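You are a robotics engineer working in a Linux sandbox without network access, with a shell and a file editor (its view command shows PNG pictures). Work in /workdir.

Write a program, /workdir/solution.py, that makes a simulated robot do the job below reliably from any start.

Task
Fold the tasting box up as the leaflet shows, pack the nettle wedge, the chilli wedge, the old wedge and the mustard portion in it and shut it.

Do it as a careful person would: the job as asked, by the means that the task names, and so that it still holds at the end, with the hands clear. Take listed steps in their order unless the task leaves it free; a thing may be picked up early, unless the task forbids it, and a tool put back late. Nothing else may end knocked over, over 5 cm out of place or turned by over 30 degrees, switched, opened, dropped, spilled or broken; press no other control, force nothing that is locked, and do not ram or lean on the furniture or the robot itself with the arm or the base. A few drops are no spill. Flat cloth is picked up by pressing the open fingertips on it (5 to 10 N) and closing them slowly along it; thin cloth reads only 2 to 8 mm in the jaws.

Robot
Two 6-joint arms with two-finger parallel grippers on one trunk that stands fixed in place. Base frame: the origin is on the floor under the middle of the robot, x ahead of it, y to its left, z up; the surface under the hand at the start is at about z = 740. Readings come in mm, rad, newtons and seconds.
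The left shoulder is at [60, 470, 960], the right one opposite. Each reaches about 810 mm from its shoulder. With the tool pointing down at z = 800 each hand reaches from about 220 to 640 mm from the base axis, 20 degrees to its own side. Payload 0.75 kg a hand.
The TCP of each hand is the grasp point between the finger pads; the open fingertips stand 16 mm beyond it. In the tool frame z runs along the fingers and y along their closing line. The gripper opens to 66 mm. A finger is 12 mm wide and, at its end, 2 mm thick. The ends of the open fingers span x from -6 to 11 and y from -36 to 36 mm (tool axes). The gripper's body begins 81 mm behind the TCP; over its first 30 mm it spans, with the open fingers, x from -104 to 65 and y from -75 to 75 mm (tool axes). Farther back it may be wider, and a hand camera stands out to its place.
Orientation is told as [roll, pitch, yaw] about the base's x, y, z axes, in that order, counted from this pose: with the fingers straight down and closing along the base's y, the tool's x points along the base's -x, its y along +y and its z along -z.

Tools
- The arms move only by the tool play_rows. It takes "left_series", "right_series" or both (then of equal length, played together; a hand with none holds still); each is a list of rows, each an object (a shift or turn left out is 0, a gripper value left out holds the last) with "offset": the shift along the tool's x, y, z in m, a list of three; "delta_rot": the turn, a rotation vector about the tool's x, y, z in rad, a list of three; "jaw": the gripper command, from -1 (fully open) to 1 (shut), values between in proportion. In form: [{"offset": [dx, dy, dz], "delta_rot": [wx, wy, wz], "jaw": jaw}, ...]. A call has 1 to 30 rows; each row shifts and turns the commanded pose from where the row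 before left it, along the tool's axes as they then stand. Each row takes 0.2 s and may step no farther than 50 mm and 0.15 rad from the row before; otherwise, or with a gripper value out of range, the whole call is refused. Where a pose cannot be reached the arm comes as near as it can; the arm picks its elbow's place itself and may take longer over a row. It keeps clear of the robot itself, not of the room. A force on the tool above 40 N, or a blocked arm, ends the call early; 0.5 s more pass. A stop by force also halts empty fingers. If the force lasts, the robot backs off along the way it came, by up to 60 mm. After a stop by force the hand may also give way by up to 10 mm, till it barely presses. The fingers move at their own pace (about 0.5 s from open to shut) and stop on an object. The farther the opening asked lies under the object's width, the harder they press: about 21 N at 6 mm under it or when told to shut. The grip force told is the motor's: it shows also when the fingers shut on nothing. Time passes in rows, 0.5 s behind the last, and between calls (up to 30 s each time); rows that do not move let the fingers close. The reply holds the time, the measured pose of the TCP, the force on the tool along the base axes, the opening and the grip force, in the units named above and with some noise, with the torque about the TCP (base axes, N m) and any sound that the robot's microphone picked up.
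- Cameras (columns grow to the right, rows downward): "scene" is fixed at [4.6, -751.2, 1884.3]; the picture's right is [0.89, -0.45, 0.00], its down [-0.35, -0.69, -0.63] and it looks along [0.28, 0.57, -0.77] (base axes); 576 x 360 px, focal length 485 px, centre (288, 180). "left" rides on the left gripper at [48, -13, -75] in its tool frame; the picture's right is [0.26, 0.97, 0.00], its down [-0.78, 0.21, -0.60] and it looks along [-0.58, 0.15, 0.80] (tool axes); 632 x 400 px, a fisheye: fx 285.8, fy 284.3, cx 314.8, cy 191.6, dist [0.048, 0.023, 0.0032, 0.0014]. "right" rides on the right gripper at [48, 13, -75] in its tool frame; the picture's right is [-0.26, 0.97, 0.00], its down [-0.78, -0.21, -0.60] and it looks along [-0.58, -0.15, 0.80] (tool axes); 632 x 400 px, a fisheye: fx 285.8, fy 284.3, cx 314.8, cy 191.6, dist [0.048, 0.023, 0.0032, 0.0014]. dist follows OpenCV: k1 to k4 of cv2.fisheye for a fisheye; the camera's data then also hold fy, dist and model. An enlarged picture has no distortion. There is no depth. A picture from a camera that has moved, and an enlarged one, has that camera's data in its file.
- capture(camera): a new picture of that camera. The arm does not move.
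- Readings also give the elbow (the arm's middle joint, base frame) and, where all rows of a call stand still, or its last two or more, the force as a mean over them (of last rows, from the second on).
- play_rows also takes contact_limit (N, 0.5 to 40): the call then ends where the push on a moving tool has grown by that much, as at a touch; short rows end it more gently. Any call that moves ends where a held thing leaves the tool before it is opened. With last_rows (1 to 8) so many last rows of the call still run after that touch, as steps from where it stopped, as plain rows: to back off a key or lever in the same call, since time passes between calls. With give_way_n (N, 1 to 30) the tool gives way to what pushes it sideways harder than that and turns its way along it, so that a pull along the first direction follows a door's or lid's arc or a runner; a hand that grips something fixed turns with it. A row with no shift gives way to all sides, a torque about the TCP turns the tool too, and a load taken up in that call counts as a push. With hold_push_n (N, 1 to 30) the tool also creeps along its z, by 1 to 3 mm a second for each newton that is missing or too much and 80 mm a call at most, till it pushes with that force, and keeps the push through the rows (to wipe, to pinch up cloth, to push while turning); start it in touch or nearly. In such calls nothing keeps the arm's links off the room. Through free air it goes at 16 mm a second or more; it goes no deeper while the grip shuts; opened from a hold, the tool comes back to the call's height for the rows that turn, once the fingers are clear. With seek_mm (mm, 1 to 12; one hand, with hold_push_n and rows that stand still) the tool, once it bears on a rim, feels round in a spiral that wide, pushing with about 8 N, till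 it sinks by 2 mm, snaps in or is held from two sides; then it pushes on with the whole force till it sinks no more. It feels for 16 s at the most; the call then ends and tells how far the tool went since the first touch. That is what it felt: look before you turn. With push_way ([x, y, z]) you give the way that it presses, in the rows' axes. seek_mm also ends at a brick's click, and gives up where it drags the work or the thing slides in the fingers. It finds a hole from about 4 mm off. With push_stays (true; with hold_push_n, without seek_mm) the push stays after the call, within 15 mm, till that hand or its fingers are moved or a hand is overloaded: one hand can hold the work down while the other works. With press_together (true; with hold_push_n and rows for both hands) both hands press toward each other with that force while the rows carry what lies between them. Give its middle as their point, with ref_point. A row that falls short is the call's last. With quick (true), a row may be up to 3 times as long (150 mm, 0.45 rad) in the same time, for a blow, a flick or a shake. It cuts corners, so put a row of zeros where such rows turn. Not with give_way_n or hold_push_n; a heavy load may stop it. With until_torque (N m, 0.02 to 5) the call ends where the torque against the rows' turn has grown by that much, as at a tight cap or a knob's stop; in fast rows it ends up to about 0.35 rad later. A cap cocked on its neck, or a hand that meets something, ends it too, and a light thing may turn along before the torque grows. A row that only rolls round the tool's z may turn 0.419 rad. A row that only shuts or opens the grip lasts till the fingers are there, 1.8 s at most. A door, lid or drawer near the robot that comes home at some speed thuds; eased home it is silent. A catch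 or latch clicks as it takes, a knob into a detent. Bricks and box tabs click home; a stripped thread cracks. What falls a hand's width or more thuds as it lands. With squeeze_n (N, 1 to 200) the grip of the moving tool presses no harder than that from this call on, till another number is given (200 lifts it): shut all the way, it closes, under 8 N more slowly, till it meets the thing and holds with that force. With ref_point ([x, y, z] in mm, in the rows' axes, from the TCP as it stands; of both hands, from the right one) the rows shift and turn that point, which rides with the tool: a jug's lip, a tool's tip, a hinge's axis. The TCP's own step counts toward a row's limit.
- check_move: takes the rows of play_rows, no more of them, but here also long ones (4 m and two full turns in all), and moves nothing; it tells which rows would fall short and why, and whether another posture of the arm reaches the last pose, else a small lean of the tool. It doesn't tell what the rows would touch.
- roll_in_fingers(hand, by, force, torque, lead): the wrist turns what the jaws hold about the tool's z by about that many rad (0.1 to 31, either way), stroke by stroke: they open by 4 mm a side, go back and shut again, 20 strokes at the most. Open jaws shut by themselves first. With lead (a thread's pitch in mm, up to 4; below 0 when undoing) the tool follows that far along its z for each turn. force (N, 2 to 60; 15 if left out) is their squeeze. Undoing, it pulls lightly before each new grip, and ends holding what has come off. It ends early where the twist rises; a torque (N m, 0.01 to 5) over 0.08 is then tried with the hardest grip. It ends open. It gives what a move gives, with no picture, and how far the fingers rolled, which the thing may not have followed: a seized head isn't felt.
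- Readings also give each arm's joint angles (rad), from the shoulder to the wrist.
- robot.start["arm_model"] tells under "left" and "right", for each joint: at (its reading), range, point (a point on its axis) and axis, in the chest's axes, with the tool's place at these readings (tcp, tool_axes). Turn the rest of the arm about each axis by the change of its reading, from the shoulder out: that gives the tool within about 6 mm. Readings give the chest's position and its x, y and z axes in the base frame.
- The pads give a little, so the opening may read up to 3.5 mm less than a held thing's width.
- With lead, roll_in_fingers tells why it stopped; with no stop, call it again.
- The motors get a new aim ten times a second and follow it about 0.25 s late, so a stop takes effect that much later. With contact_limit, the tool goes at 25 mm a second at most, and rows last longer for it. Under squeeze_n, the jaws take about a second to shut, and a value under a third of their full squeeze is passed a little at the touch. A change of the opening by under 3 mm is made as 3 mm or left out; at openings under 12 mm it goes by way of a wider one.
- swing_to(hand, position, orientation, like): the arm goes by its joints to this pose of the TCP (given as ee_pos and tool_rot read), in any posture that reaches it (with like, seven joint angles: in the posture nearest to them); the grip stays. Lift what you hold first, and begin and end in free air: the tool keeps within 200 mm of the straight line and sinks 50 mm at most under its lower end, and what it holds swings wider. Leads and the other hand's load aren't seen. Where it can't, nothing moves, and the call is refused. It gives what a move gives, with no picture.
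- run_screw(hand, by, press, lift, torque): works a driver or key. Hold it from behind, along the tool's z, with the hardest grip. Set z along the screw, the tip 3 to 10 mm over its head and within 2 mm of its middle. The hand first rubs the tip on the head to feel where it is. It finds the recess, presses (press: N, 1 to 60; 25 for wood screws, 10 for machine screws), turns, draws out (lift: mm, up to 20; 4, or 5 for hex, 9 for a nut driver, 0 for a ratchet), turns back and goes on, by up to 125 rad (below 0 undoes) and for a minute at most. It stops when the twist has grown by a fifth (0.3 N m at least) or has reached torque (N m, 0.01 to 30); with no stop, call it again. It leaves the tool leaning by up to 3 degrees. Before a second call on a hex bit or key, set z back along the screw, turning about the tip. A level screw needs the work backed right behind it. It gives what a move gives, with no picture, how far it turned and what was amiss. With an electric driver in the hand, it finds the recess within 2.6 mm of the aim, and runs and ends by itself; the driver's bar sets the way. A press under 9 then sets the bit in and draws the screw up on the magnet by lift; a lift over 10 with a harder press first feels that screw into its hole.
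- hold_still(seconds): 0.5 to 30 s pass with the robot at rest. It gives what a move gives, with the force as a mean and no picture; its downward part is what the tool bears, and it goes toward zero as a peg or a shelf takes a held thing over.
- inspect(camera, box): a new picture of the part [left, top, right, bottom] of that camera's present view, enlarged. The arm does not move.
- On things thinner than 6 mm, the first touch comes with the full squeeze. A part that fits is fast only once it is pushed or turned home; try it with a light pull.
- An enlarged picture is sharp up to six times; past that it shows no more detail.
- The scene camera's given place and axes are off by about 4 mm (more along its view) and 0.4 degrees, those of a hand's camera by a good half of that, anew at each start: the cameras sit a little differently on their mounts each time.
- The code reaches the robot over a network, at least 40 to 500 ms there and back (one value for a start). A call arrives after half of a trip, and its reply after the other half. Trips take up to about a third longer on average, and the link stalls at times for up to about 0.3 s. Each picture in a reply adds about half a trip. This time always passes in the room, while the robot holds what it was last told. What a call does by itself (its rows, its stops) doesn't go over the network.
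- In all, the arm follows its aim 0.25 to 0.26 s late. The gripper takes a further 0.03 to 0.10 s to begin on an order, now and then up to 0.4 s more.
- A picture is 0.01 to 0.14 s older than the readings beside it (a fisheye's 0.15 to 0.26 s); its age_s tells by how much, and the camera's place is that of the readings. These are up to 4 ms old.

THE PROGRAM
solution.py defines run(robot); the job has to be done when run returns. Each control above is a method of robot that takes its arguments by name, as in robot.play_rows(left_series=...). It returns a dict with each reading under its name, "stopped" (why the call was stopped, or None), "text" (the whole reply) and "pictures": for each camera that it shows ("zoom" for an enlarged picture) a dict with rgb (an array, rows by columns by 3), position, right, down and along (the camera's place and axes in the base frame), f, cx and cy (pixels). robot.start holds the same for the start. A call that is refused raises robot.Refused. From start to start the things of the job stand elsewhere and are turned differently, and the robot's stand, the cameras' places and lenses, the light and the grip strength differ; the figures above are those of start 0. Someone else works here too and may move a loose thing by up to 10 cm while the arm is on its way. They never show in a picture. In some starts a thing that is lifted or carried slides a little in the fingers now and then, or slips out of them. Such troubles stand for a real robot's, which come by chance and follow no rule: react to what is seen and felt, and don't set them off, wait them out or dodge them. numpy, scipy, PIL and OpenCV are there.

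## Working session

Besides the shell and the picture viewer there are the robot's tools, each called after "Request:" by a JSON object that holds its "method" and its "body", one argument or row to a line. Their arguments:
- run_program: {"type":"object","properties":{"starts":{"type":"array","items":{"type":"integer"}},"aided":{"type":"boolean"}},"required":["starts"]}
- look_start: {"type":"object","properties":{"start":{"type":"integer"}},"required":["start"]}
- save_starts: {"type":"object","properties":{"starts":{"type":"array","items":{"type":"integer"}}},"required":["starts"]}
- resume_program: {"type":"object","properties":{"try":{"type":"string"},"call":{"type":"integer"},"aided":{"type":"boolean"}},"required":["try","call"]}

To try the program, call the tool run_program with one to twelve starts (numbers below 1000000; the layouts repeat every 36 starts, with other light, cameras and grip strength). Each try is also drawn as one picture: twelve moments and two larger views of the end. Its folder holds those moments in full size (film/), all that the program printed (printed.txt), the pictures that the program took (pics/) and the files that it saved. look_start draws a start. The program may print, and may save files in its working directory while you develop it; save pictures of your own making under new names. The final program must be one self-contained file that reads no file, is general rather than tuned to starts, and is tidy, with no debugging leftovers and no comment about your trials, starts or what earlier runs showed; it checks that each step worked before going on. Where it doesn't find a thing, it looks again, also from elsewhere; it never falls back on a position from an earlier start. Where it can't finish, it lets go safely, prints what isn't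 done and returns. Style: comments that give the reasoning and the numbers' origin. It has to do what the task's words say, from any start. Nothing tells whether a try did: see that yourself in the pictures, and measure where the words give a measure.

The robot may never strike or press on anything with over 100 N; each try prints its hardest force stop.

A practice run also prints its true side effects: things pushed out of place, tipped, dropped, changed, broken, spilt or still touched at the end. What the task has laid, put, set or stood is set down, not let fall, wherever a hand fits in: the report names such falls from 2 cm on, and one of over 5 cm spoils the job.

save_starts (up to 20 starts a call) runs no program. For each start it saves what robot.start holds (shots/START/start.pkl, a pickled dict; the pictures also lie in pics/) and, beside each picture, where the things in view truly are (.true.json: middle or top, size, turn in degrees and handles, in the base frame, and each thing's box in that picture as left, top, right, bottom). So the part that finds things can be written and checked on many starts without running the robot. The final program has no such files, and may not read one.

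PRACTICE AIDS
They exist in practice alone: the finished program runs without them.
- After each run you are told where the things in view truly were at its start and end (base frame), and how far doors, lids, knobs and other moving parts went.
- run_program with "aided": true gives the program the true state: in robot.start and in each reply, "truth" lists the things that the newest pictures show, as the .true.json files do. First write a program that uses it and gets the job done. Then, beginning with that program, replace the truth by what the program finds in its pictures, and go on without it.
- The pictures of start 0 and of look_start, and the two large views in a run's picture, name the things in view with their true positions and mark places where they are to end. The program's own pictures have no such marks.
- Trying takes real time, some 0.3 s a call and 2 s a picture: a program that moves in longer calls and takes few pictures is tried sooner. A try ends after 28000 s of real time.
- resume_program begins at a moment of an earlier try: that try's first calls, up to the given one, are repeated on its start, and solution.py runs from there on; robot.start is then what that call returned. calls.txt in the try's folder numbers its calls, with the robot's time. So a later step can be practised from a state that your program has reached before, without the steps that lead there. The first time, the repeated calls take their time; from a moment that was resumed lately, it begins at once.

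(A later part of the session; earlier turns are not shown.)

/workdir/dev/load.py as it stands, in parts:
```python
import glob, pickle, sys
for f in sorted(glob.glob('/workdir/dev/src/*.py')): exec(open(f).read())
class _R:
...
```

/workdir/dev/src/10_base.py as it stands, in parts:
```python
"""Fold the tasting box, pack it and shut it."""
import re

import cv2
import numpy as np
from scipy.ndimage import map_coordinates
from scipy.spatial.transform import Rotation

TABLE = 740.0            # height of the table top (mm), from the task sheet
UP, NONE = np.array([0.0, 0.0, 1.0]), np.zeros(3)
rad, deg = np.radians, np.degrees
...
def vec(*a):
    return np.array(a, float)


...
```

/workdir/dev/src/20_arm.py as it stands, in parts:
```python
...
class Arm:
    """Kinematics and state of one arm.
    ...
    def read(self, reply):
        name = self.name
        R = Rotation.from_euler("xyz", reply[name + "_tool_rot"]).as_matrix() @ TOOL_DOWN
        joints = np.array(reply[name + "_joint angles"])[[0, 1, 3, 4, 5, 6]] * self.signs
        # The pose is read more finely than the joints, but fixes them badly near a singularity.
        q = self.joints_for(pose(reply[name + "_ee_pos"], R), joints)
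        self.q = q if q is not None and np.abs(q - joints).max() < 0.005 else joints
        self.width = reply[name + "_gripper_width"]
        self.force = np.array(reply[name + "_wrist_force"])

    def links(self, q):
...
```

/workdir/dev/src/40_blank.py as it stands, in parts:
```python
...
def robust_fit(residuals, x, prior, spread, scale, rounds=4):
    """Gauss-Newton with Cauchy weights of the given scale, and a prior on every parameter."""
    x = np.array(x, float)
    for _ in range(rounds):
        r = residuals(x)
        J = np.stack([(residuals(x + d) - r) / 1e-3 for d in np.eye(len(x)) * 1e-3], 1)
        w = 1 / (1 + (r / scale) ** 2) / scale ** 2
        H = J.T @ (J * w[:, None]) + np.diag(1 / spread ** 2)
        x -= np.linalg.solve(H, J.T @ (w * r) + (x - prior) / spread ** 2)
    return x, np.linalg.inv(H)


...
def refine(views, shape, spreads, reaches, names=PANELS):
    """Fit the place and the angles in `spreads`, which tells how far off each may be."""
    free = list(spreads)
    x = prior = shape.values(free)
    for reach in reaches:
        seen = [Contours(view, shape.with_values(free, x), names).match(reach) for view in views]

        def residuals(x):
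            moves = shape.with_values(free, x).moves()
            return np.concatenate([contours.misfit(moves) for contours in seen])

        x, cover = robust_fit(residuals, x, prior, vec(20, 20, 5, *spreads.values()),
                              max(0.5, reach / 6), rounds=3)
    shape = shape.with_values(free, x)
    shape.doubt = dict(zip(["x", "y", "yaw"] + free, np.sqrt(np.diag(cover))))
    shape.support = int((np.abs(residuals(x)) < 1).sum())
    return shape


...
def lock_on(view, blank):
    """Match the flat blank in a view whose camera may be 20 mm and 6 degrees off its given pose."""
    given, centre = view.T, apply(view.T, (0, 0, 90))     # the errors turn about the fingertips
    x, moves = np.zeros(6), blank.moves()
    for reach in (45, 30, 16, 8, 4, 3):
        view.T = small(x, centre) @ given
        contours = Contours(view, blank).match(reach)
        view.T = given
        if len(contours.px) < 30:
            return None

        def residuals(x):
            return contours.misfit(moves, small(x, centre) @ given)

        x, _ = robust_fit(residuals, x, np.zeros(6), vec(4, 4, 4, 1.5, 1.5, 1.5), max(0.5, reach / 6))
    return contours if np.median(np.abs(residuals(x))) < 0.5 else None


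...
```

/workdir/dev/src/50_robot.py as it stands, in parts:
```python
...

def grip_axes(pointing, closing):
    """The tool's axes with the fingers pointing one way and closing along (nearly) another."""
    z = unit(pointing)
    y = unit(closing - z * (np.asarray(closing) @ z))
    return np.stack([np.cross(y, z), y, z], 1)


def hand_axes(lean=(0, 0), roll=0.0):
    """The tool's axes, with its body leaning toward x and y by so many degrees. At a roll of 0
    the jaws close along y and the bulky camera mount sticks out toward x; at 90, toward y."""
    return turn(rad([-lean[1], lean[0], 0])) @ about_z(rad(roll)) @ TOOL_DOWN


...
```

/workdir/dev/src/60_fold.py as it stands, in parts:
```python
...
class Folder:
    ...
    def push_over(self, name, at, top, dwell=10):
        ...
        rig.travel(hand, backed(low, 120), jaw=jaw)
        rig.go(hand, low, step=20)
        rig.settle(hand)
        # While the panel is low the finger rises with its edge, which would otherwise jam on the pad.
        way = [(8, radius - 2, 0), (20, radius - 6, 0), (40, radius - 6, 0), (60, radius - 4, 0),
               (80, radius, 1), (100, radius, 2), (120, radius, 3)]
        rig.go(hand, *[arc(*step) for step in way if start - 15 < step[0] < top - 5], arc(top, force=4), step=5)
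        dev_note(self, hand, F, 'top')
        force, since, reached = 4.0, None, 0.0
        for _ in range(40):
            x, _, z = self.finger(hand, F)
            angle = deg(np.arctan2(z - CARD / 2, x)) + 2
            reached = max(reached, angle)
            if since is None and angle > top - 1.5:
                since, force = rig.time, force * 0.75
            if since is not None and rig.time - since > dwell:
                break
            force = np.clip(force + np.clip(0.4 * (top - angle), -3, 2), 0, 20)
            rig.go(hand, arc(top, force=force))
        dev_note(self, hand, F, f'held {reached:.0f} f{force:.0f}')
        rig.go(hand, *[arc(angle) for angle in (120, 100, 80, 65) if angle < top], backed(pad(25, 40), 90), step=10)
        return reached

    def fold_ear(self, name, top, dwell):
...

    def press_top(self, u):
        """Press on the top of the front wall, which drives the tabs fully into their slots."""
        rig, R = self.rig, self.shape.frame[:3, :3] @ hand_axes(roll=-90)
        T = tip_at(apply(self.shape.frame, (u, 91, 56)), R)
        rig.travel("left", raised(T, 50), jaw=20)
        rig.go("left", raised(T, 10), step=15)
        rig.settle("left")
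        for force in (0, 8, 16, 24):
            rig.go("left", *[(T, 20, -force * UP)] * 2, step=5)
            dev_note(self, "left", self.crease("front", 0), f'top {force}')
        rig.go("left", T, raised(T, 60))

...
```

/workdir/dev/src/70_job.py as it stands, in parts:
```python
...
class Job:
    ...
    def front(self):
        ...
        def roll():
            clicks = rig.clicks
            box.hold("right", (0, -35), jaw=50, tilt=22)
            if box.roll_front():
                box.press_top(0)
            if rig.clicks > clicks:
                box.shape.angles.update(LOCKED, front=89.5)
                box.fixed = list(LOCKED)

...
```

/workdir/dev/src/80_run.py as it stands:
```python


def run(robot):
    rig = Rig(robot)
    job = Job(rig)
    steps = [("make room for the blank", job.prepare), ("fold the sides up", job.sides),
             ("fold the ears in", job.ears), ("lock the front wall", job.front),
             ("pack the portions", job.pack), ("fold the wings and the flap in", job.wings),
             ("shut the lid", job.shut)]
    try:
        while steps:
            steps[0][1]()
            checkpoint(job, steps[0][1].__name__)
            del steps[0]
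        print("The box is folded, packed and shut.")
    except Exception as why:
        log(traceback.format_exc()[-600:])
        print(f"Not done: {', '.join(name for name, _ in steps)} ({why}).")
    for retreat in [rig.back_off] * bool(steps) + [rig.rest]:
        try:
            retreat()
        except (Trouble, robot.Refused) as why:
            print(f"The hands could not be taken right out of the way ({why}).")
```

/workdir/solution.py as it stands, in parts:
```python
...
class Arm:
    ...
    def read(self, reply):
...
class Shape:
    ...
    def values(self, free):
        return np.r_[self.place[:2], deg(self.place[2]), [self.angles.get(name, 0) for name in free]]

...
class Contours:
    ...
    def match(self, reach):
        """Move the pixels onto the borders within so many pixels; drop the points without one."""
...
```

```bash
cd /workdir; cat dev/src/45_items.py dev/src/65_pack.py
```

```text
# ---------------------------------------------------------------------------------------------
# Finding the portions in pictures
# ---------------------------------------------------------------------------------------------
# A wedge is a sector 83 mm long and 53 mm wide, the mustard a tub of 53 mm; all are 24 mm high.
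# A portion's frame has its origin under its centre of mass, and x toward a wedge's rind.

PORTIONS = ("nettle wedge", "chilli wedge", "old wedge", "mustard portion")
HIGH = 24.0
APEX = 54.0              # from a wedge's point to its centre of mass


def ring(angles, radius, height, x=0):
    return np.stack([x + radius * np.cos(angles), radius * np.sin(angles), np.full(len(angles), height)], 1)


WEDGE = np.vstack([np.vstack([(-APEX, 0, z), ring(rad(np.linspace(-18.6, 18.6, 5)), radius, z, -APEX)])
                   for radius, z in ((81, HIGH), (83, HIGH - 4), (83, 0))])
TUB = np.vstack([ring(rad(np.arange(0, 360, 15)), radius, z) for radius, z in ((26.5, HIGH), (22, 0))])


def silhouette(solid, yaw, eye, spacing):
    """The outline of a solid as it is seen from the eye, on the plane of its top: evenly spaced
    points, and which of 24 ways their normals point."""
    X = solid @ about_z(yaw).T
    X = eye + (X - eye) * ((eye[2] - HIGH) / (eye[2] - X[:, 2:]))
    hull = cv2.convexHull(X[:, :2].astype(np.float32))[:, 0].astype(float)
    edges = np.roll(hull, -1, 0) - hull
    ends = np.r_[0, np.cumsum(np.linalg.norm(edges, axis=1))]
    s = np.arange(spacing / 2, ends[-1], spacing)
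    i = np.searchsorted(ends, s) - 1
    ways = np.round(np.arctan2(-edges[i, 0], edges[i, 1]) / rad(15)).astype(int) % 24
    return hull[i] + unit(edges[i]) * (s - ends[i])[:, None], ways


class Plan:
    """A view laid onto the plane of the portions' tops, within `span` mm of a place, with maps
    of how sharp an edge faces each of 24 ways and has bare table or card beyond it."""

    MARGIN = 110         # the longest way from a wedge's middle to its outline in a slanting view

    def __init__(self, view, centre, span, cell, ground):
        self.view, self.cell, self.pad = view, cell, int(self.MARGIN / cell)
        self.top = ground + HIGH
        self.x, self.y = (c + cell * np.arange(-int(s / cell) - self.pad, int(s / cell) + self.pad + 1)
                          for c, s in zip(centre, np.broadcast_to(span, 2)))
        X = np.stack(np.broadcast_arrays(self.x[:, None], self.y, self.top), -1)
        px = view.project(X)
        shows = view.unhidden(X.reshape(-1, 3)).reshape(X.shape[:2]) | (view.mount is None)
        # Shadows and glare change the light softly, and the hue hardly at all.
        layers = [view.sample(image, px) for image in (view.hue[..., 0], view.hue[..., 1], 0.4 * view.light)]
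        bare = shows & ((view.sample(view.green, px) > 0.5) | (view.sample(view.card, px) > 0.65) & (ground > TABLE))
        blur = max(1.0, np.linalg.norm(view.T[:3, 3] - X[len(X) // 2, X.shape[1] // 2]) / view.lens["f"] / cell * 0.6)
        slopes = np.nan_to_num(np.gradient(cv2.GaussianBlur(np.stack(layers, -1), (0, 0), blur), axis=(0, 1)))
        self.edges = []
        for way in rad(np.arange(0, 360, 15)):
            n = vec(np.cos(way), np.sin(way))
            across, along = (np.linalg.norm(np.tensordot(d, slopes, 1), axis=-1) for d in (n, n[::-1] * (1, -1)))
            beyond = np.roll(bare, -np.round(n * (2 * blur + 3 / cell)).astype(int), (0, 1))
            sharp = np.maximum(across - along, 0) * blur
            self.edges.append((sharp / (sharp + 0.025) * beyond).astype(np.float32))

    def best(self, solid, yaws, rows, columns):
        """The best score and place of a solid with its middle in the given ranges of cells."""
        eye = self.view.T[:3, 3] - (self.x[sum(rows) // 2], self.y[sum(columns) // 2], self.top - HIGH)
        best = (0.0, None)
        for yaw in yaws:
            points, ways = silhouette(solid, yaw, eye, 2.5 * self.cell)
            cells = np.clip(np.round(points / self.cell).astype(int), -self.pad, self.pad)
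            score = sum(self.edges[way][rows[0] + i:rows[1] + i, columns[0] + j:columns[1] + j]
                        for (i, j), way in zip(cells, ways)) / len(ways)
            i, j = np.unravel_index(score.argmax(), score.shape)
            if score[i, j] > best[0]:
                best = (score[i, j], vec(self.x[rows[0] + i], self.y[columns[0] + j], yaw))
        return best

    def tiles(self, size):
        """The area in parts so small that a solid looks alike all over each."""
        cuts = [np.linspace(self.pad, len(a) - self.pad, int((len(a) - 2 * self.pad) * self.cell / size) + 2).astype(int)
                for a in (self.x, self.y)]
        return [(rows, columns) for rows in zip(cuts[0], cuts[0][1:]) for columns in zip(cuts[1], cuts[1][1:])]


def kind_of(view, solid, place, ground):
    """Which portion a matched outline is, by the colour of its top beside the label; or None."""
    spots = (ring(rad(np.arange(0, 360, 15)), 21, HIGH) if solid is TUB else
             np.array([(x, y * (x + APEX), HIGH) for x in np.arange(-36, -17, 3.0) for y in (-0.15, 0, 0.15)]))
    px = view.project(apply(flat(*place), spots) + UP * (ground - TABLE))
    red, blue, light = (np.median(np.nan_to_num(view.sample(image, px)))
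                        for image in (view.hue[..., 0], view.hue[..., 1], view.light - view.table_light))
    if solid is TUB:
        return "mustard portion" if red > -0.12 and red - blue > 0.3 else None
    if red > 0.25:
        return "chilli wedge"
    if red < -0.15:
        return "nettle wedge" if blue < -0.27 else None       # the table is a bluer green
    return "old wedge" if red - blue < 0.25 and light > -0.3 else None


def portions_in(view, centre, span, ground=TABLE):
    """The portions within `span` mm of a place, as (score, name, place), the surest first.

    A portion in full view scores 0.55 to 0.9; edges that only happen to fit score up to 0.4.
    """
    plan, found = Plan(view, centre, span, 2.5, ground), []
    rough = [(*plan.best(solid, yaws, *tile), solid) for tile in plan.tiles(50)
             for solid, yaws in ((WEDGE, rad(np.arange(0, 360, 8))), (TUB, [0]))]
    for score, place, solid in sorted(rough, key=lambda match: -match[0]):
        if score < 0.36 or any(np.linalg.norm(place[:2] - other[:2]) < 35 for _, _, other in found):
            continue
        plan = Plan(view, place[:2], 6, 1.0, ground)
        turns = rad(np.arange(-9, 10, 1.5)) if solid is WEDGE else np.zeros(1)
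        fine, place = plan.best(solid, place[2] + turns, *plan.tiles(50)[0])
        if fine > 0.3:
            found.append(((score + fine) / 2, kind_of(view, solid, place, ground), place))
    return [match for match in found if match[1]]


def footprint(name, place):
    return apply(flat(*place), WEDGE if "wedge" in name else TUB)


def width_of(name):
    """What the jaws read on a portion (mm)."""
    return 34 if "wedge" in name else 50


# ---------------------------------------------------------------------------------------------
# Packing
# ---------------------------------------------------------------------------------------------

# The wedges lie on the tray's diagonals, their points 6 mm from the middle: that leaves room for
# the fingers on both sides of each, and 7 mm for the lid's wings along the walls.
SLOTS = {name: vec(60 * np.cos(rad(angle)), 60 * np.sin(rad(angle)), rad(angle))
         for name, angle in zip(PORTIONS, (45, 135, -45, -135))}
# A portion that slipped out over a wall would tumble. So each is first set down on the flat lid,
# and then goes in low and lengthwise, through the gap of 62 mm between the back ears.
ENTRIES = {name: rad(90) * np.sign(slot[1]) for name, slot in SLOTS.items()}
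LOW, IN_GAP = 35, 46     # its foot's height: just above the others, and where the ears' corners are cut off
SQUEEZE = 4.5            # N; soft food dents from 7 N on, and the first touch overshoots a little


def outlines(shape, standing=False):
    """The panels as they are seen from above: all, or only those that stand up."""
    corners = [apply(move, np.vstack([PANELS[name].corners + UP * z for z in (0, CARD)]))
               for name, move in shape.moves().items()]
    return [X for X in corners if not standing or X[:, 2].max() > TABLE + 10]


def clearance(X, others):
    """How far, seen from above, the hull of some points lies from the hulls of others."""
    def hull(X):
        corners = cv2.convexHull(X[:, :2].astype(np.float32))[:, 0]
        return corners, unit((np.roll(corners, -1, 0) - corners)[:, ::-1] * (1, -1))

    def apart(A, B):
        return ((B[0] @ A[1].T).min(0) - (A[0] * A[1]).sum(1)).max()

    mine = hull(np.asarray(X))
    return min((max(apart(mine, other), apart(other, mine)) for other in map(hull, others)), default=np.inf)


def fingers(T, opening):
    """The two fingers' ends, as far up as a wall reaches; each flares by 20 degrees."""
    return [apply(T, [(x, side * (opening / 2 + y), -25) for x in (-14, 20) for y in (0, 16)]) for side in (1, -1)]


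def hand_for(place):
    """The hand on a place's side. The middle belongs to the left one, which fills the tray."""
    return HANDS[int(place[1] < -40)]


class Packer:
    """Finds the portions, and carries them aside or into the box."""

    def __init__(self, folder):
        self.folder, self.rig = folder, folder.rig
        self.places = {}            # where each portion was last seen or put
        self.views = []             # the last survey of the table

    def ground(self, place):
        return TABLE + CARD * (clearance(footprint("", place), outlines(self.folder.shape)) < 0)

    def obstacles(self, name):
        return outlines(self.folder.shape, True) + [footprint(*item) for item in self.places.items() if item[0] != name]

    def survey(self):
        """Look over the whole table; gives all that may be a portion, the surest first."""
        rig, self.views, found = self.rig, [], []
        for x, z, lean in ((300, 1060, 18), (330, 1120, 0), (330, 1120, -16), (330, 1120, -32)):
            rig.play({hand: rig.joint_track(hand, [tip_at((x, 380 * arm.side, z), hand_axes((lean, 0)))], 66)
                      for hand, arm in rig.arms.items()})
            self.views += rig.look(*HANDS)
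        rig.rest()
        self.views.append(rig.overview())
        for view in self.views:
            found += portions_in(view, (500, 0), (300, 650))
            found += portions_in(view, apply(self.folder.shape.frame, -120 * V)[:2], (130, 250), TABLE + CARD)
        return sorted(found, key=lambda match: -match[0])

    def glance(self, hand, name, place, span):
        """How well a hand's camera shows a portion near a place, and where."""
        view, = self.rig.look(hand)
        found = portions_in(view, place[:2], span, self.ground(place))
        log('   look', name, place[:2], [(round(float(s), 2), n[:3], np.round(p * (1, 1, 57.3)).tolist()) for s, n, p in found])
        return next(((score, seen) for score, kind, seen in found if kind == name), (0, None))

    def look_at(self, name, place):
        """Look for a portion from close by, twice if it is not where it was; True if it is found."""
        for _ in range(2):
            hand = hand_for(place)
            arm, point = self.rig.arms[hand], vec(*place[:2], TABLE + 110)
            out = unit((point - arm.shoulder) * (1, 1, 0))
            R = about_z(np.arctan2(out[1], out[0])) @ hand_axes((-12, 0))
            poses = [tip_at(point - back * out, R) for back in range(50, 200, 10)]
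            self.rig.make_way(hand)
            self.rig.travel(hand, next((T for T in poses if arm.solve(T) is not None), poses[-1]), jaw=66)
            score, seen = self.glance(hand, name, place, 125)
            if seen is None:
                return False
            if score > 0.45 and np.linalg.norm((seen - place)[:2]) < 40:
                self.places[name] = seen
                return True
            place = seen
        return False

    def locate(self, name):
        """Where a portion is right now."""
        if name in self.places and self.look_at(name, self.places[name]):
            return self.places[name]
        for _ in range(2):
            tried = []
            for _, kind, place in self.survey():
                if kind == name and len(tried) < 4 and all(np.linalg.norm((place - p)[:2]) > 40 for p in tried):
                    tried.append(place)
                    if self.look_at(name, place):
                        return self.places[name]
        raise Trouble(f"the {name} is not to be found")

    def grips(self, name, tilt):
        """The poses within reach that grip a portion 7 mm above its foot, and the openings that
        there is room for, the roomiest first. The hand leans toward its shoulder by `tilt`."""
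        place, wedge, obstacles = self.places[name], "wedge" in name, self.obstacles(name)
        arm, grips = self.rig.arms[hand_for(place)], []
        out = unit((place - arm.shoulder) * (1, 1, 0))
        for flip in rad([0, 180] if wedge else np.arange(0, 360, 30)):
            R = turn(np.cross(out, UP) * rad(tilt)) @ about_z(place[2] + flip) @ TOOL_DOWN
            # Of a leaning hand's open fingers, the lower one has to stay off the table.
            height = max(7, 3 + 33 * abs(R[2, 1])) + self.ground(place) - TABLE
            # The pads meet a wedge with their edges, so their middles lie 8 mm short of its centre of mass.
            T = tip_at(apply(flat(*place), (-8 * wedge, 0, height)), R)
            if any(arm.solve(raised(T, up)) is None for up in (-5, 85)):
                continue
            for opening in (66, 56, 48) if wedge else (66, 60):
                if min(clearance(X, obstacles) for X in fingers(T, opening)) > 0:
                    # The camera mount keeps off the robot's platform, and off the leaflet behind the box.
                    x, y, _ = apply(T, (-118, 0, -95))
                    grips.append((min(x - 180, np.hypot(x - 750, y) - 250, 150) + opening - 10 * T[0, 0], T, opening))
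                    break
        return [grip[1:] for grip in sorted(grips, key=lambda grip: -grip[0])]

    def stations(self, name, goal):
        """The places that a portion has to pass on its way to a goal, each with a height."""
        shape, place = self.folder.shape, self.places[name]
        (_, v, yaw), end = shape.local(place), shape.local(goal)
        if np.abs(end[:2]).max() < 90:
            along = ENTRIES[name] if "wedge" in name else yaw
            way = [((0, at, along), height) for at, height in ((-165, LOW), (-140, IN_GAP), (-48, IN_GAP)) if at > v]
        elif np.abs(end[0]) < 90 and end[1] < -125 < v:
            # Round the far side: it turns where its point clears the wall, and goes on lengthwise.
            way = [(at, LOW) for at in ((160, v, yaw), (160, v, end[2]), (142, -125, end[2]), (90, -165, end[2]))]
        else:
            # The hand draws back from the leaflet before it turns.
            way = [(shape.local((min(place[0], 500), *place[1:])), LOW)]
        return [(place, LOW), *[(shape.on_table(at), height) for at, height in way], (goal, LOW)]

    def route(self, name, grip, goal):
        """The hand's poses that take a portion to a goal; None if it cannot, or would graze a wall."""
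        place, walls = self.places[name], outlines(self.folder.shape, True)
        arm, hold = self.rig.arms[hand_for(place)], inverse(flat(*place)) @ raised(grip, TABLE - self.ground(place))
        stations = [np.r_[at, height] for at, height in self.stations(name, goal)]

        def carried(station):
            return raised(flat(*station[:3]), station[3]) @ hold

        drop = carried(np.r_[goal, self.ground(goal) - TABLE])
        joints = [arm.solve(T) for T in (*map(carried, stations), raised(drop, -5), raised(drop, 80))]
        if any(q is None for q in joints):
            return None
        way = stations[:1]
        for station, change in zip(stations[1:], np.diff(joints, axis=0)):
            # It turns the way that the wrist can.
            roll = change[0] - change[5]
            station[2] = way[-1][2] + roll + (station[2] - way[-1][2] - roll + np.pi) % (2 * np.pi) - np.pi
            way += list(np.linspace(way[-1], station, int(np.linalg.norm((station - way[-1]) * (1, 1, 100, 1)) / 22) + 2)[1:])
        room = [clearance(footprint(name, station[:3]), walls) for station in way]
        if min(room) < min(0, room[0]) - 2 or any(arm.solve(carried(station)) is None for station in way):
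            return None
        return [*map(carried, way), drop]

    def way_for(self, name, goals, tilts):
        """A grip and its opening, one of the goals and the route there; or None."""
        obstacles = self.obstacles(name)
        for tilt in tilts:
            # Lifted between jaws that are askew, a portion twists out of them.
            grips = [grip for grip in self.grips(name, tilt) if abs(grip[0][2, 1]) < 0.15]
            for goal in goals:
                for grip, opening in grips:
                    route = self.route(name, grip, goal)
                    if route and min(clearance(X, obstacles) for X in fingers(route[-1], width_of(name) + 12)) > 0:
                        return grip, opening, goal, route
        return None

    def way_nearer(self, name):
        """Like way_for, but it drags a portion that lies far out over the table toward the arm."""
        place, obstacles = self.places[name], outlines(self.folder.shape) + self.obstacles(name)
        back = (self.rig.arms[hand_for(place)].shoulder - place) * (1, 1, 0)
        shifts = [about_z(rad(swerve)) @ unit(back) * far for far in (110, 70, 40) for swerve in (0, 25, -25, 50, -50)]
        for shift in shifts if np.linalg.norm(back) > 560 else ():
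            if clearance(np.vstack([footprint(name, place + shift * s) for s in (0.3, 1)]), obstacles) > 12:
                for tilt in range(0, 41, 4):
                    for grip, opening in self.grips(name, tilt):
                        return grip, opening, place + shift, [pose(shift * s) @ grip for s in np.linspace(0, 1, 9)]
        return None

    def take(self, hand, name, grip, opening):
        """Grip a portion, after a last look from just above it; False if it is not there any more."""
        rig, place = self.rig, self.places[name]
        rig.travel(hand, raised(grip, 85), jaw=66)
        rig.go(hand, raised(grip, 55), step=20)
        rig.settle(hand)
        _, seen = self.glance(hand, name, place, 25)
        if seen is None or np.linalg.norm((seen - place)[:2]) > 7 or np.cos(seen[2] - place[2]) < 0.99 - 2 * ("wedge" not in name):
            return False
        rig.go(hand, raised(grip, 26), jaw=opening, step=15)
        rig.settle(hand)
        rig.go(hand, grip, step=10)
        rig.go(hand, *[(grip, 0, NONE)] * 10, squeeze_n=SQUEEZE)
        log(f'   grip {rig.arms[hand].width} g{rig.robot.last[hand + "_grasp_force"]}', dev_item(rig, name, hand))
        return abs(rig.arms[hand].width - width_of(name)) < 9

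    def carry(self, name, grip, opening, goal, route):
        """Pick a portion up and set it down; False if it was missed or slipped out."""
        rig, hand = self.rig, hand_for(self.places[name])
        arm, (*way, drop), done = rig.arms[hand], route, False
        if self.take(hand, name, grip, opening):
            try:
                rig.go(hand, *way, step=25, carrying=True)
                log(f'   carried {arm.width}', dev_item(rig, name, hand))
                rig.settle(hand)
                rig.go(hand, raised(drop, 6), *[raised(drop, -1)] * 2, step=6, carrying=True)
                done = arm.width > width_of(name) - 14
            except Trouble as why:
                log('   lost', why, arm.width)
                # A portion that is still in the jaws is taken back, not let fall.
                if arm.width > width_of(name) - 14:
                    here = np.argmin([gap(T, arm.tool())[0] for T in way])
                    rig.go(hand, *way[here::-1], raised(grip, 6), grip, grip, step=15)
            self.places[name] = goal if done else arm.tip() * (1, 1, 0)
        T, wide = arm.tool(arm.aim), width_of(name) + 12 if done else min(opening, arm.width + 12)
        rig.go(hand, *[(T, wide, NONE)] * 5, (raised(T, TABLE + 115 - T[2, 3]), wide, NONE), step=15, squeeze_n=200)
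        log('   put', dev_item(rig, name, hand))
        return done

    def shove(self, name):
        """Push a portion 45 mm out of a place where the open fingers find no room beside it."""
        rig, place, obstacles = self.rig, self.places[name], self.obstacles(name)
        hand, pushes = hand_for(place), []
        # Pushed square on a face, in line with its centre of mass, it goes straight.
        for angle, radius in ((0, 29), (108.6, 17), (-108.6, 17)) if "wedge" in name else [(a, 26) for a in range(0, 360, 30)]:
            face = flat(*place[:2], place[2] + rad(angle))
            for roll in (90, -90):
                start, end = (face @ tip_at((x, 0, 11), hand_axes(roll=roll)) for x in (radius + 14, radius - 40))
                if (min(clearance(X, obstacles) for X in fingers(start, 0)) > 0
                        and all(rig.arms[hand].solve(raised(T, up)) is not None for T in (start, end) for up in (0, 90))):
                    room = clearance(footprint(name, place) - 45 * face[:3, 0], obstacles)
                    pushes.append((room - 5 * start[0, 0], start, end))
        if not pushes:
            raise Trouble(f"the {name} cannot be got at")
        _, start, end = max(pushes, key=lambda push: push[0])
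        rig.travel(hand, raised(start, 90), jaw=0)
        rig.go(hand, start, step=15)
        rig.go(hand, end, between(end, start, 0.25), step=8)
        rig.go(hand, raised(between(end, start, 0.25), 90))
        log('   shoved', dev_item(rig, name, hand))

    def bare(self, place, radius):
        """Whether the last survey showed table all round a place, or else a portion."""
        points = apply(flat(*place), ring(rad(np.arange(0, 360, 15)), radius, 0))
        seen = np.any([view.sample(view.green, view.project(points)) > 0.65 for view in self.views], 0)
        known = np.any([np.linalg.norm(points[:, :2] - p[:2], axis=1) < 65 for p in self.places.values()], 0)
        return (seen | known).mean() > 0.85

    def set_aside(self, name, taken):
        """Move a portion to the nearest place within easy reach that is clear of some outlines."""
        place = self.places[name]
        side = self.rig.arms[hand_for(place)].side
        others = [p for other, p in self.places.items() if other != name]
        spots = [vec(x, y * side, yaw) for x in range(350, 571, 20) for y in range(370, 481, 20) for yaw in (0, np.pi)]
        spots = [spot for spot in spots if all(np.linalg.norm((spot - p)[:2]) > 115 for p in others)
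                 and self.bare(spot, 55) and clearance(footprint(name, spot), taken) > 33]
        spots.sort(key=lambda spot: np.linalg.norm((spot - place)[:2]) - 30 * np.cos(spot[2] - place[2]))
        way = self.way_for(name, spots[:24], range(0, 33, 4)) or self.way_nearer(name)
        if way:
            self.carry(name, *way)
        else:
            self.shove(name)

    def clear(self, taken):
        """Take the portions out of the outlines that the box and the hands are going to need."""
        if not self.views:
            self.places = {name: place for _, name, place in self.survey()[::-1]}
        for name in PORTIONS:
            for _ in range(6):
                if clearance(footprint(name, self.locate(name)), taken) > 22:
                    break
                self.set_aside(name, taken)
            else:
                raise Trouble(f"the {name} is still in the way")
        self.rig.rest()

    def slots(self, name):
        """The free places in the tray: the portion's own slot, the others', and then any."""
        shape, others = self.folder.shape, [footprint(*item) for item in self.places.items() if item[0] != name]
        anywhere = sorted((vec(u, v, yaw) for u in range(-54, 55, 12) for v in range(-54, 55, 12)
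                           for yaw in rad(np.arange(0, 360, 45))), key=lambda p: np.linalg.norm((p - SLOTS[name])[:2]))
        slots = [shape.on_table(slot) for slot in [SLOTS[name], *SLOTS.values(), *anywhere]
                 if np.abs(footprint(name, slot)[:, :2]).max() < 80]
        if "wedge" not in name:
            slots = [np.r_[slot[:2], self.places[name][2]] for slot in slots]
        return [slot for slot in slots if clearance(footprint(name, slot), others) > 3][:16]

    def is_packed(self, name):
        """Whether a portion lies inside the tray, and clear of where the wings come down (85.6 mm)."""
        return np.abs(footprint(name, self.folder.shape.local(self.places[name]))[:, :2]).max() < 84

    def pack(self, name):
        """A portion that has slipped out, even inside the tray, is picked up again if it can be."""
        set_down = False
        for _ in range(12):
            self.folder.see()
            shape = self.folder.shape
            u, v, yaw = shape.local(self.locate(name))
            if set_down and self.is_packed(name):
                return
            inside = abs(u) < 92 and abs(v) < 125
            if inside or (abs(u) < 30 and v < 0 and (np.cos(yaw - ENTRIES[name]) > 0.8 or "wedge" not in name)):
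                way = self.way_for(name, self.slots(name), [0])
                set_down = bool(way) and self.carry(name, *way)
                if not way and self.is_packed(name):
                    return
                if not way and inside:
                    self.shove(name)
                if way or inside:
                    continue
            turns = [ENTRIES[name]] if "wedge" in name else yaw + rad([0, 60, -60])
            way = self.way_for(name, [shape.on_table((0, at, turn)) for at in (-190, -215) for turn in turns], range(0, 17, 4))
            if way:
                self.carry(name, *way)
            else:
                self.set_aside(name, outlines(shape))
        raise Trouble(f"the {name} would not go into the box")
```

```bash
cd /workdir; python3 - <<'EOF'
p='dev/src/60_fold.py'; s=open(p).read()
s=s.replace("force, since, reached = 4.0, None, 0.0","force, since = 4.0, None").replace("            reached = max(reached, angle)\n","").replace("f'held {reached:.0f} f{force:.0f}'","f'held {angle:.0f} f{force:.0f}'").replace("        return reached\n","")
s=s.replace("def press_top(self, u):","def press_top(self):").replace("(u, 91, 56)","(0, 91, 56)")
open(p,'w').write(s)
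p='dev/src/70_job.py'; s=open(p).read()
s=s.replace("box.press_top(0)","box.press_top()")
open(p,'w').write(s)
EOF
ls dev/src; cat > dev/final.py <<'EOF'
"""python3 dev/final.py : writes the tidy solution.py (no development hooks) and checks it"""
import glob, re, ast, builtins
src = ''.join(open(f).read() for f in sorted(glob.glob('/workdir/dev/src/*.py')) if not f.endswith('90_dev.py'))
lines = [l for l in src.split('\n') if not re.match(r'\s*(log|dev_seen|dev_note|dev_item|dev_lid|snap|checkpoint)\(', l)]
src = '\n'.join(lines)
tree = ast.parse(src)
for h in ast.walk(tree):
    if isinstance(h, ast.ExceptHandler) and h.name and not any(isinstance(n, ast.Name) and n.id == h.name for b in h.body for n in ast.walk(b)):
        lines[h.lineno - 1] = lines[h.lineno - 1].replace(f' as {h.name}', '')
src = '\n'.join(lines); tree = ast.parse(src)
open('/workdir/solution.py', 'w').write(src)
loads = {n.id for n in ast.walk(tree) if isinstance(n, ast.Name) and isinstance(n.ctx, ast.Load)}
attrs = {n.attr for n in ast.walk(tree) if isinstance(n, ast.Attribute) and isinstance(n.ctx, ast.Load)}
stores = {n.id for n in ast.walk(tree) if isinstance(n, ast.Name) and isinstance(n.ctx, ast.Store)}
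defs = {n.name for n in ast.walk(tree) if isinstance(n, (ast.FunctionDef, ast.ClassDef))}
args = {n.arg for n in ast.walk(tree) if isinstance(n, ast.arg)} | {h.name for h in ast.walk(tree) if isinstance(h, ast.ExceptHandler)}
imps = {a.asname or a.name for n in ast.walk(tree) if isinstance(n, (ast.Import, ast.ImportFrom)) for a in n.names}
print('undefined', loads - stores - defs - args - imps - set(dir(builtins)))
print('unused defs', {d for d in defs if d not in loads | attrs and d not in ('__init__', 'run')}, 'unused names', stores - loads - attrs - {'_'}, imps - loads)
print('unused attrs', {n.attr for n in ast.walk(tree) if isinstance(n, ast.Attribute) and isinstance(n.ctx, ast.Store)} - attrs)
for f in ast.walk(tree):
    if isinstance(f, ast.FunctionDef):
        L = {n.id for n in ast.walk(f) if isinstance(n, ast.Name) and isinstance(n.ctx, ast.Load)}
        S = {n.id for n in ast.walk(f) if isinstance(n, ast.Name) and isinstance(n.ctx, ast.Store)} | {a.arg for a in f.args.args}
        if S - L - {'_', 'self'}: print(' ', f.name, f.lineno, S - L - {'_', 'self'})
print(len(lines), 'lines; longest', max(map(len, lines)), [i + 1 for i, l in enumerate(lines) if len(l) > 125])
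EOF
python3 dev/final.py; cat dev/src/80_run.py | head -5; grep -n "truth\|open(\|dev\b\|start [0-9]\|trial\|run [0-9]" solution.py
```

```text
10_base.py
20_arm.py
30_vision.py
35_box.py
40_blank.py
45_items.py
50_robot.py
60_fold.py
65_pack.py
70_job.py
80_run.py
90_dev.py
undefined set()
unused defs {'grip_axes'} unused names set() set()
unused attrs {'doubt', 'force'}
2073 lines; longest 139 [1320, 1708, 1746, 1779, 1865, 1968, 2004]


def run(robot):
    rig = Rig(robot)
    job = Job(rig)
585:                trial = Shape(shape.place, {**shape.angles, name: angle})
586:                return sum(evidence(view, trial, with_children(name)) for view in views)
```

```bash
cd /workdir; python3 - <<'EOF'
import re
def sub(p, *pairs):
    p='dev/src/'+p; s=open(p).read()
    for a,b in pairs:
        assert a in s, (p, a)
        s=s.replace(a,b)
    open(p,'w').write(s)
s=open('dev/src/50_robot.py').read(); a=s.index('def grip_axes'); b=s.index('def hand_axes'); open('dev/src/50_robot.py','w').write(s[:a]+s[b:])
sub('40_blank.py',
    ("    return x, np.linalg.inv(H)\n","    return x\n"),
    ("""        x, cover = robust_fit(residuals, x, prior, vec(20, 20, 5, *spreads.values()),
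                              max(0.5, reach / 6), rounds=3)""","""        x = robust_fit(residuals, x, prior, vec(20, 20, 5, *spreads.values()), max(0.5, reach / 6), rounds=3)"""),
    ("""    shape.doubt = dict(zip(["x", "y", "yaw"] + free, np.sqrt(np.diag(cover))))\n""",""),
    ("x, _ = robust_fit(","x = robust_fit("))
sub('20_arm.py', ("""        self.force = np.array(reply[name + "_wrist_force"])\n""",""))
open('dev/src/90_dev.py','a').write('''_aread = Arm.read
def _ar(self, reply): _aread(self, reply); self.force = np.array(reply[self.name + "_wrist_force"])
Arm.read = _ar
''')
sub('10_base.py', ('"""Fold the tasting box, pack it and shut it."""\n','''"""Fold the tasting box, pack it and shut it.

The arms and cameras are first calibrated on the outline of the flat blank. Then one hand holds
the card while the other folds it: sides, ears, front wall. The portions go in while the back wall
still lies flat, so that none has to be carried over a wall. The wings and the flap are creased
against the table, the back wall and lid are raised, and the flap is tucked in as the lid comes
down. After each move a model of hinged panels is fitted to pictures from both hands, and the
move is repeated until the model shows that it has worked.
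"""
'''))
EOF
python3 dev/final.py; for n in $(awk 'length>122 {print NR}' solution.py); do echo "$n: $(sed -n ${n}p solution.py)"; done
```

```text
undefined set()
unused defs set() unused names set() set()
unused attrs set()
2071 lines; longest 139 [1318, 1706, 1744, 1777, 1863, 1966, 2002]
1318:             way = [(*at(v, z, lean, wide)[:2], -5 * frame[:3, 1]) for v, z, lean, wide in ((49, 76, 38, 65), (49, 52, 22, 58))]
1472:             rig.go_both([on_flap(min(lid + 3.5, 81), 112, force=3.5)], [self.behind_lid(90, lid + 4.5, force=force)], step=5)
1706:             way += list(np.linspace(way[-1], station, int(np.linalg.norm((station - way[-1]) * (1, 1, 100, 1)) / 22) + 2)[1:])
1744:         if seen is None or np.linalg.norm((seen - place)[:2]) > 7 or np.cos(seen[2] - place[2]) < 0.99 - 2 * ("wedge" not in name):
1777:         for angle, radius in ((0, 29), (108.6, 17), (-108.6, 17)) if "wedge" in name else [(a, 26) for a in range(0, 360, 30)]:
1863:             way = self.way_for(name, [shape.on_table((0, at, turn)) for at in (-190, -215) for turn in turns], range(0, 17, 4))
1956:         self.until(lambda: box.angle(name) > least, fold, 14, f"the {name} would not stay up", **{name: (-3, 110)}, **others)
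1966:         for end, hand, spot, jaw, top, dwell in (("back", "left", (0, 50), 60, 163, 6), ("front", "right", (0, -35), 50, 160, 1)):
2002:                 box.see([{"front": 6, "top": 0, "inner": 0}, {"front": 50, "top": 40, "inner": 10}, {"front": 50, "top": 55, "inner": 50}],
```

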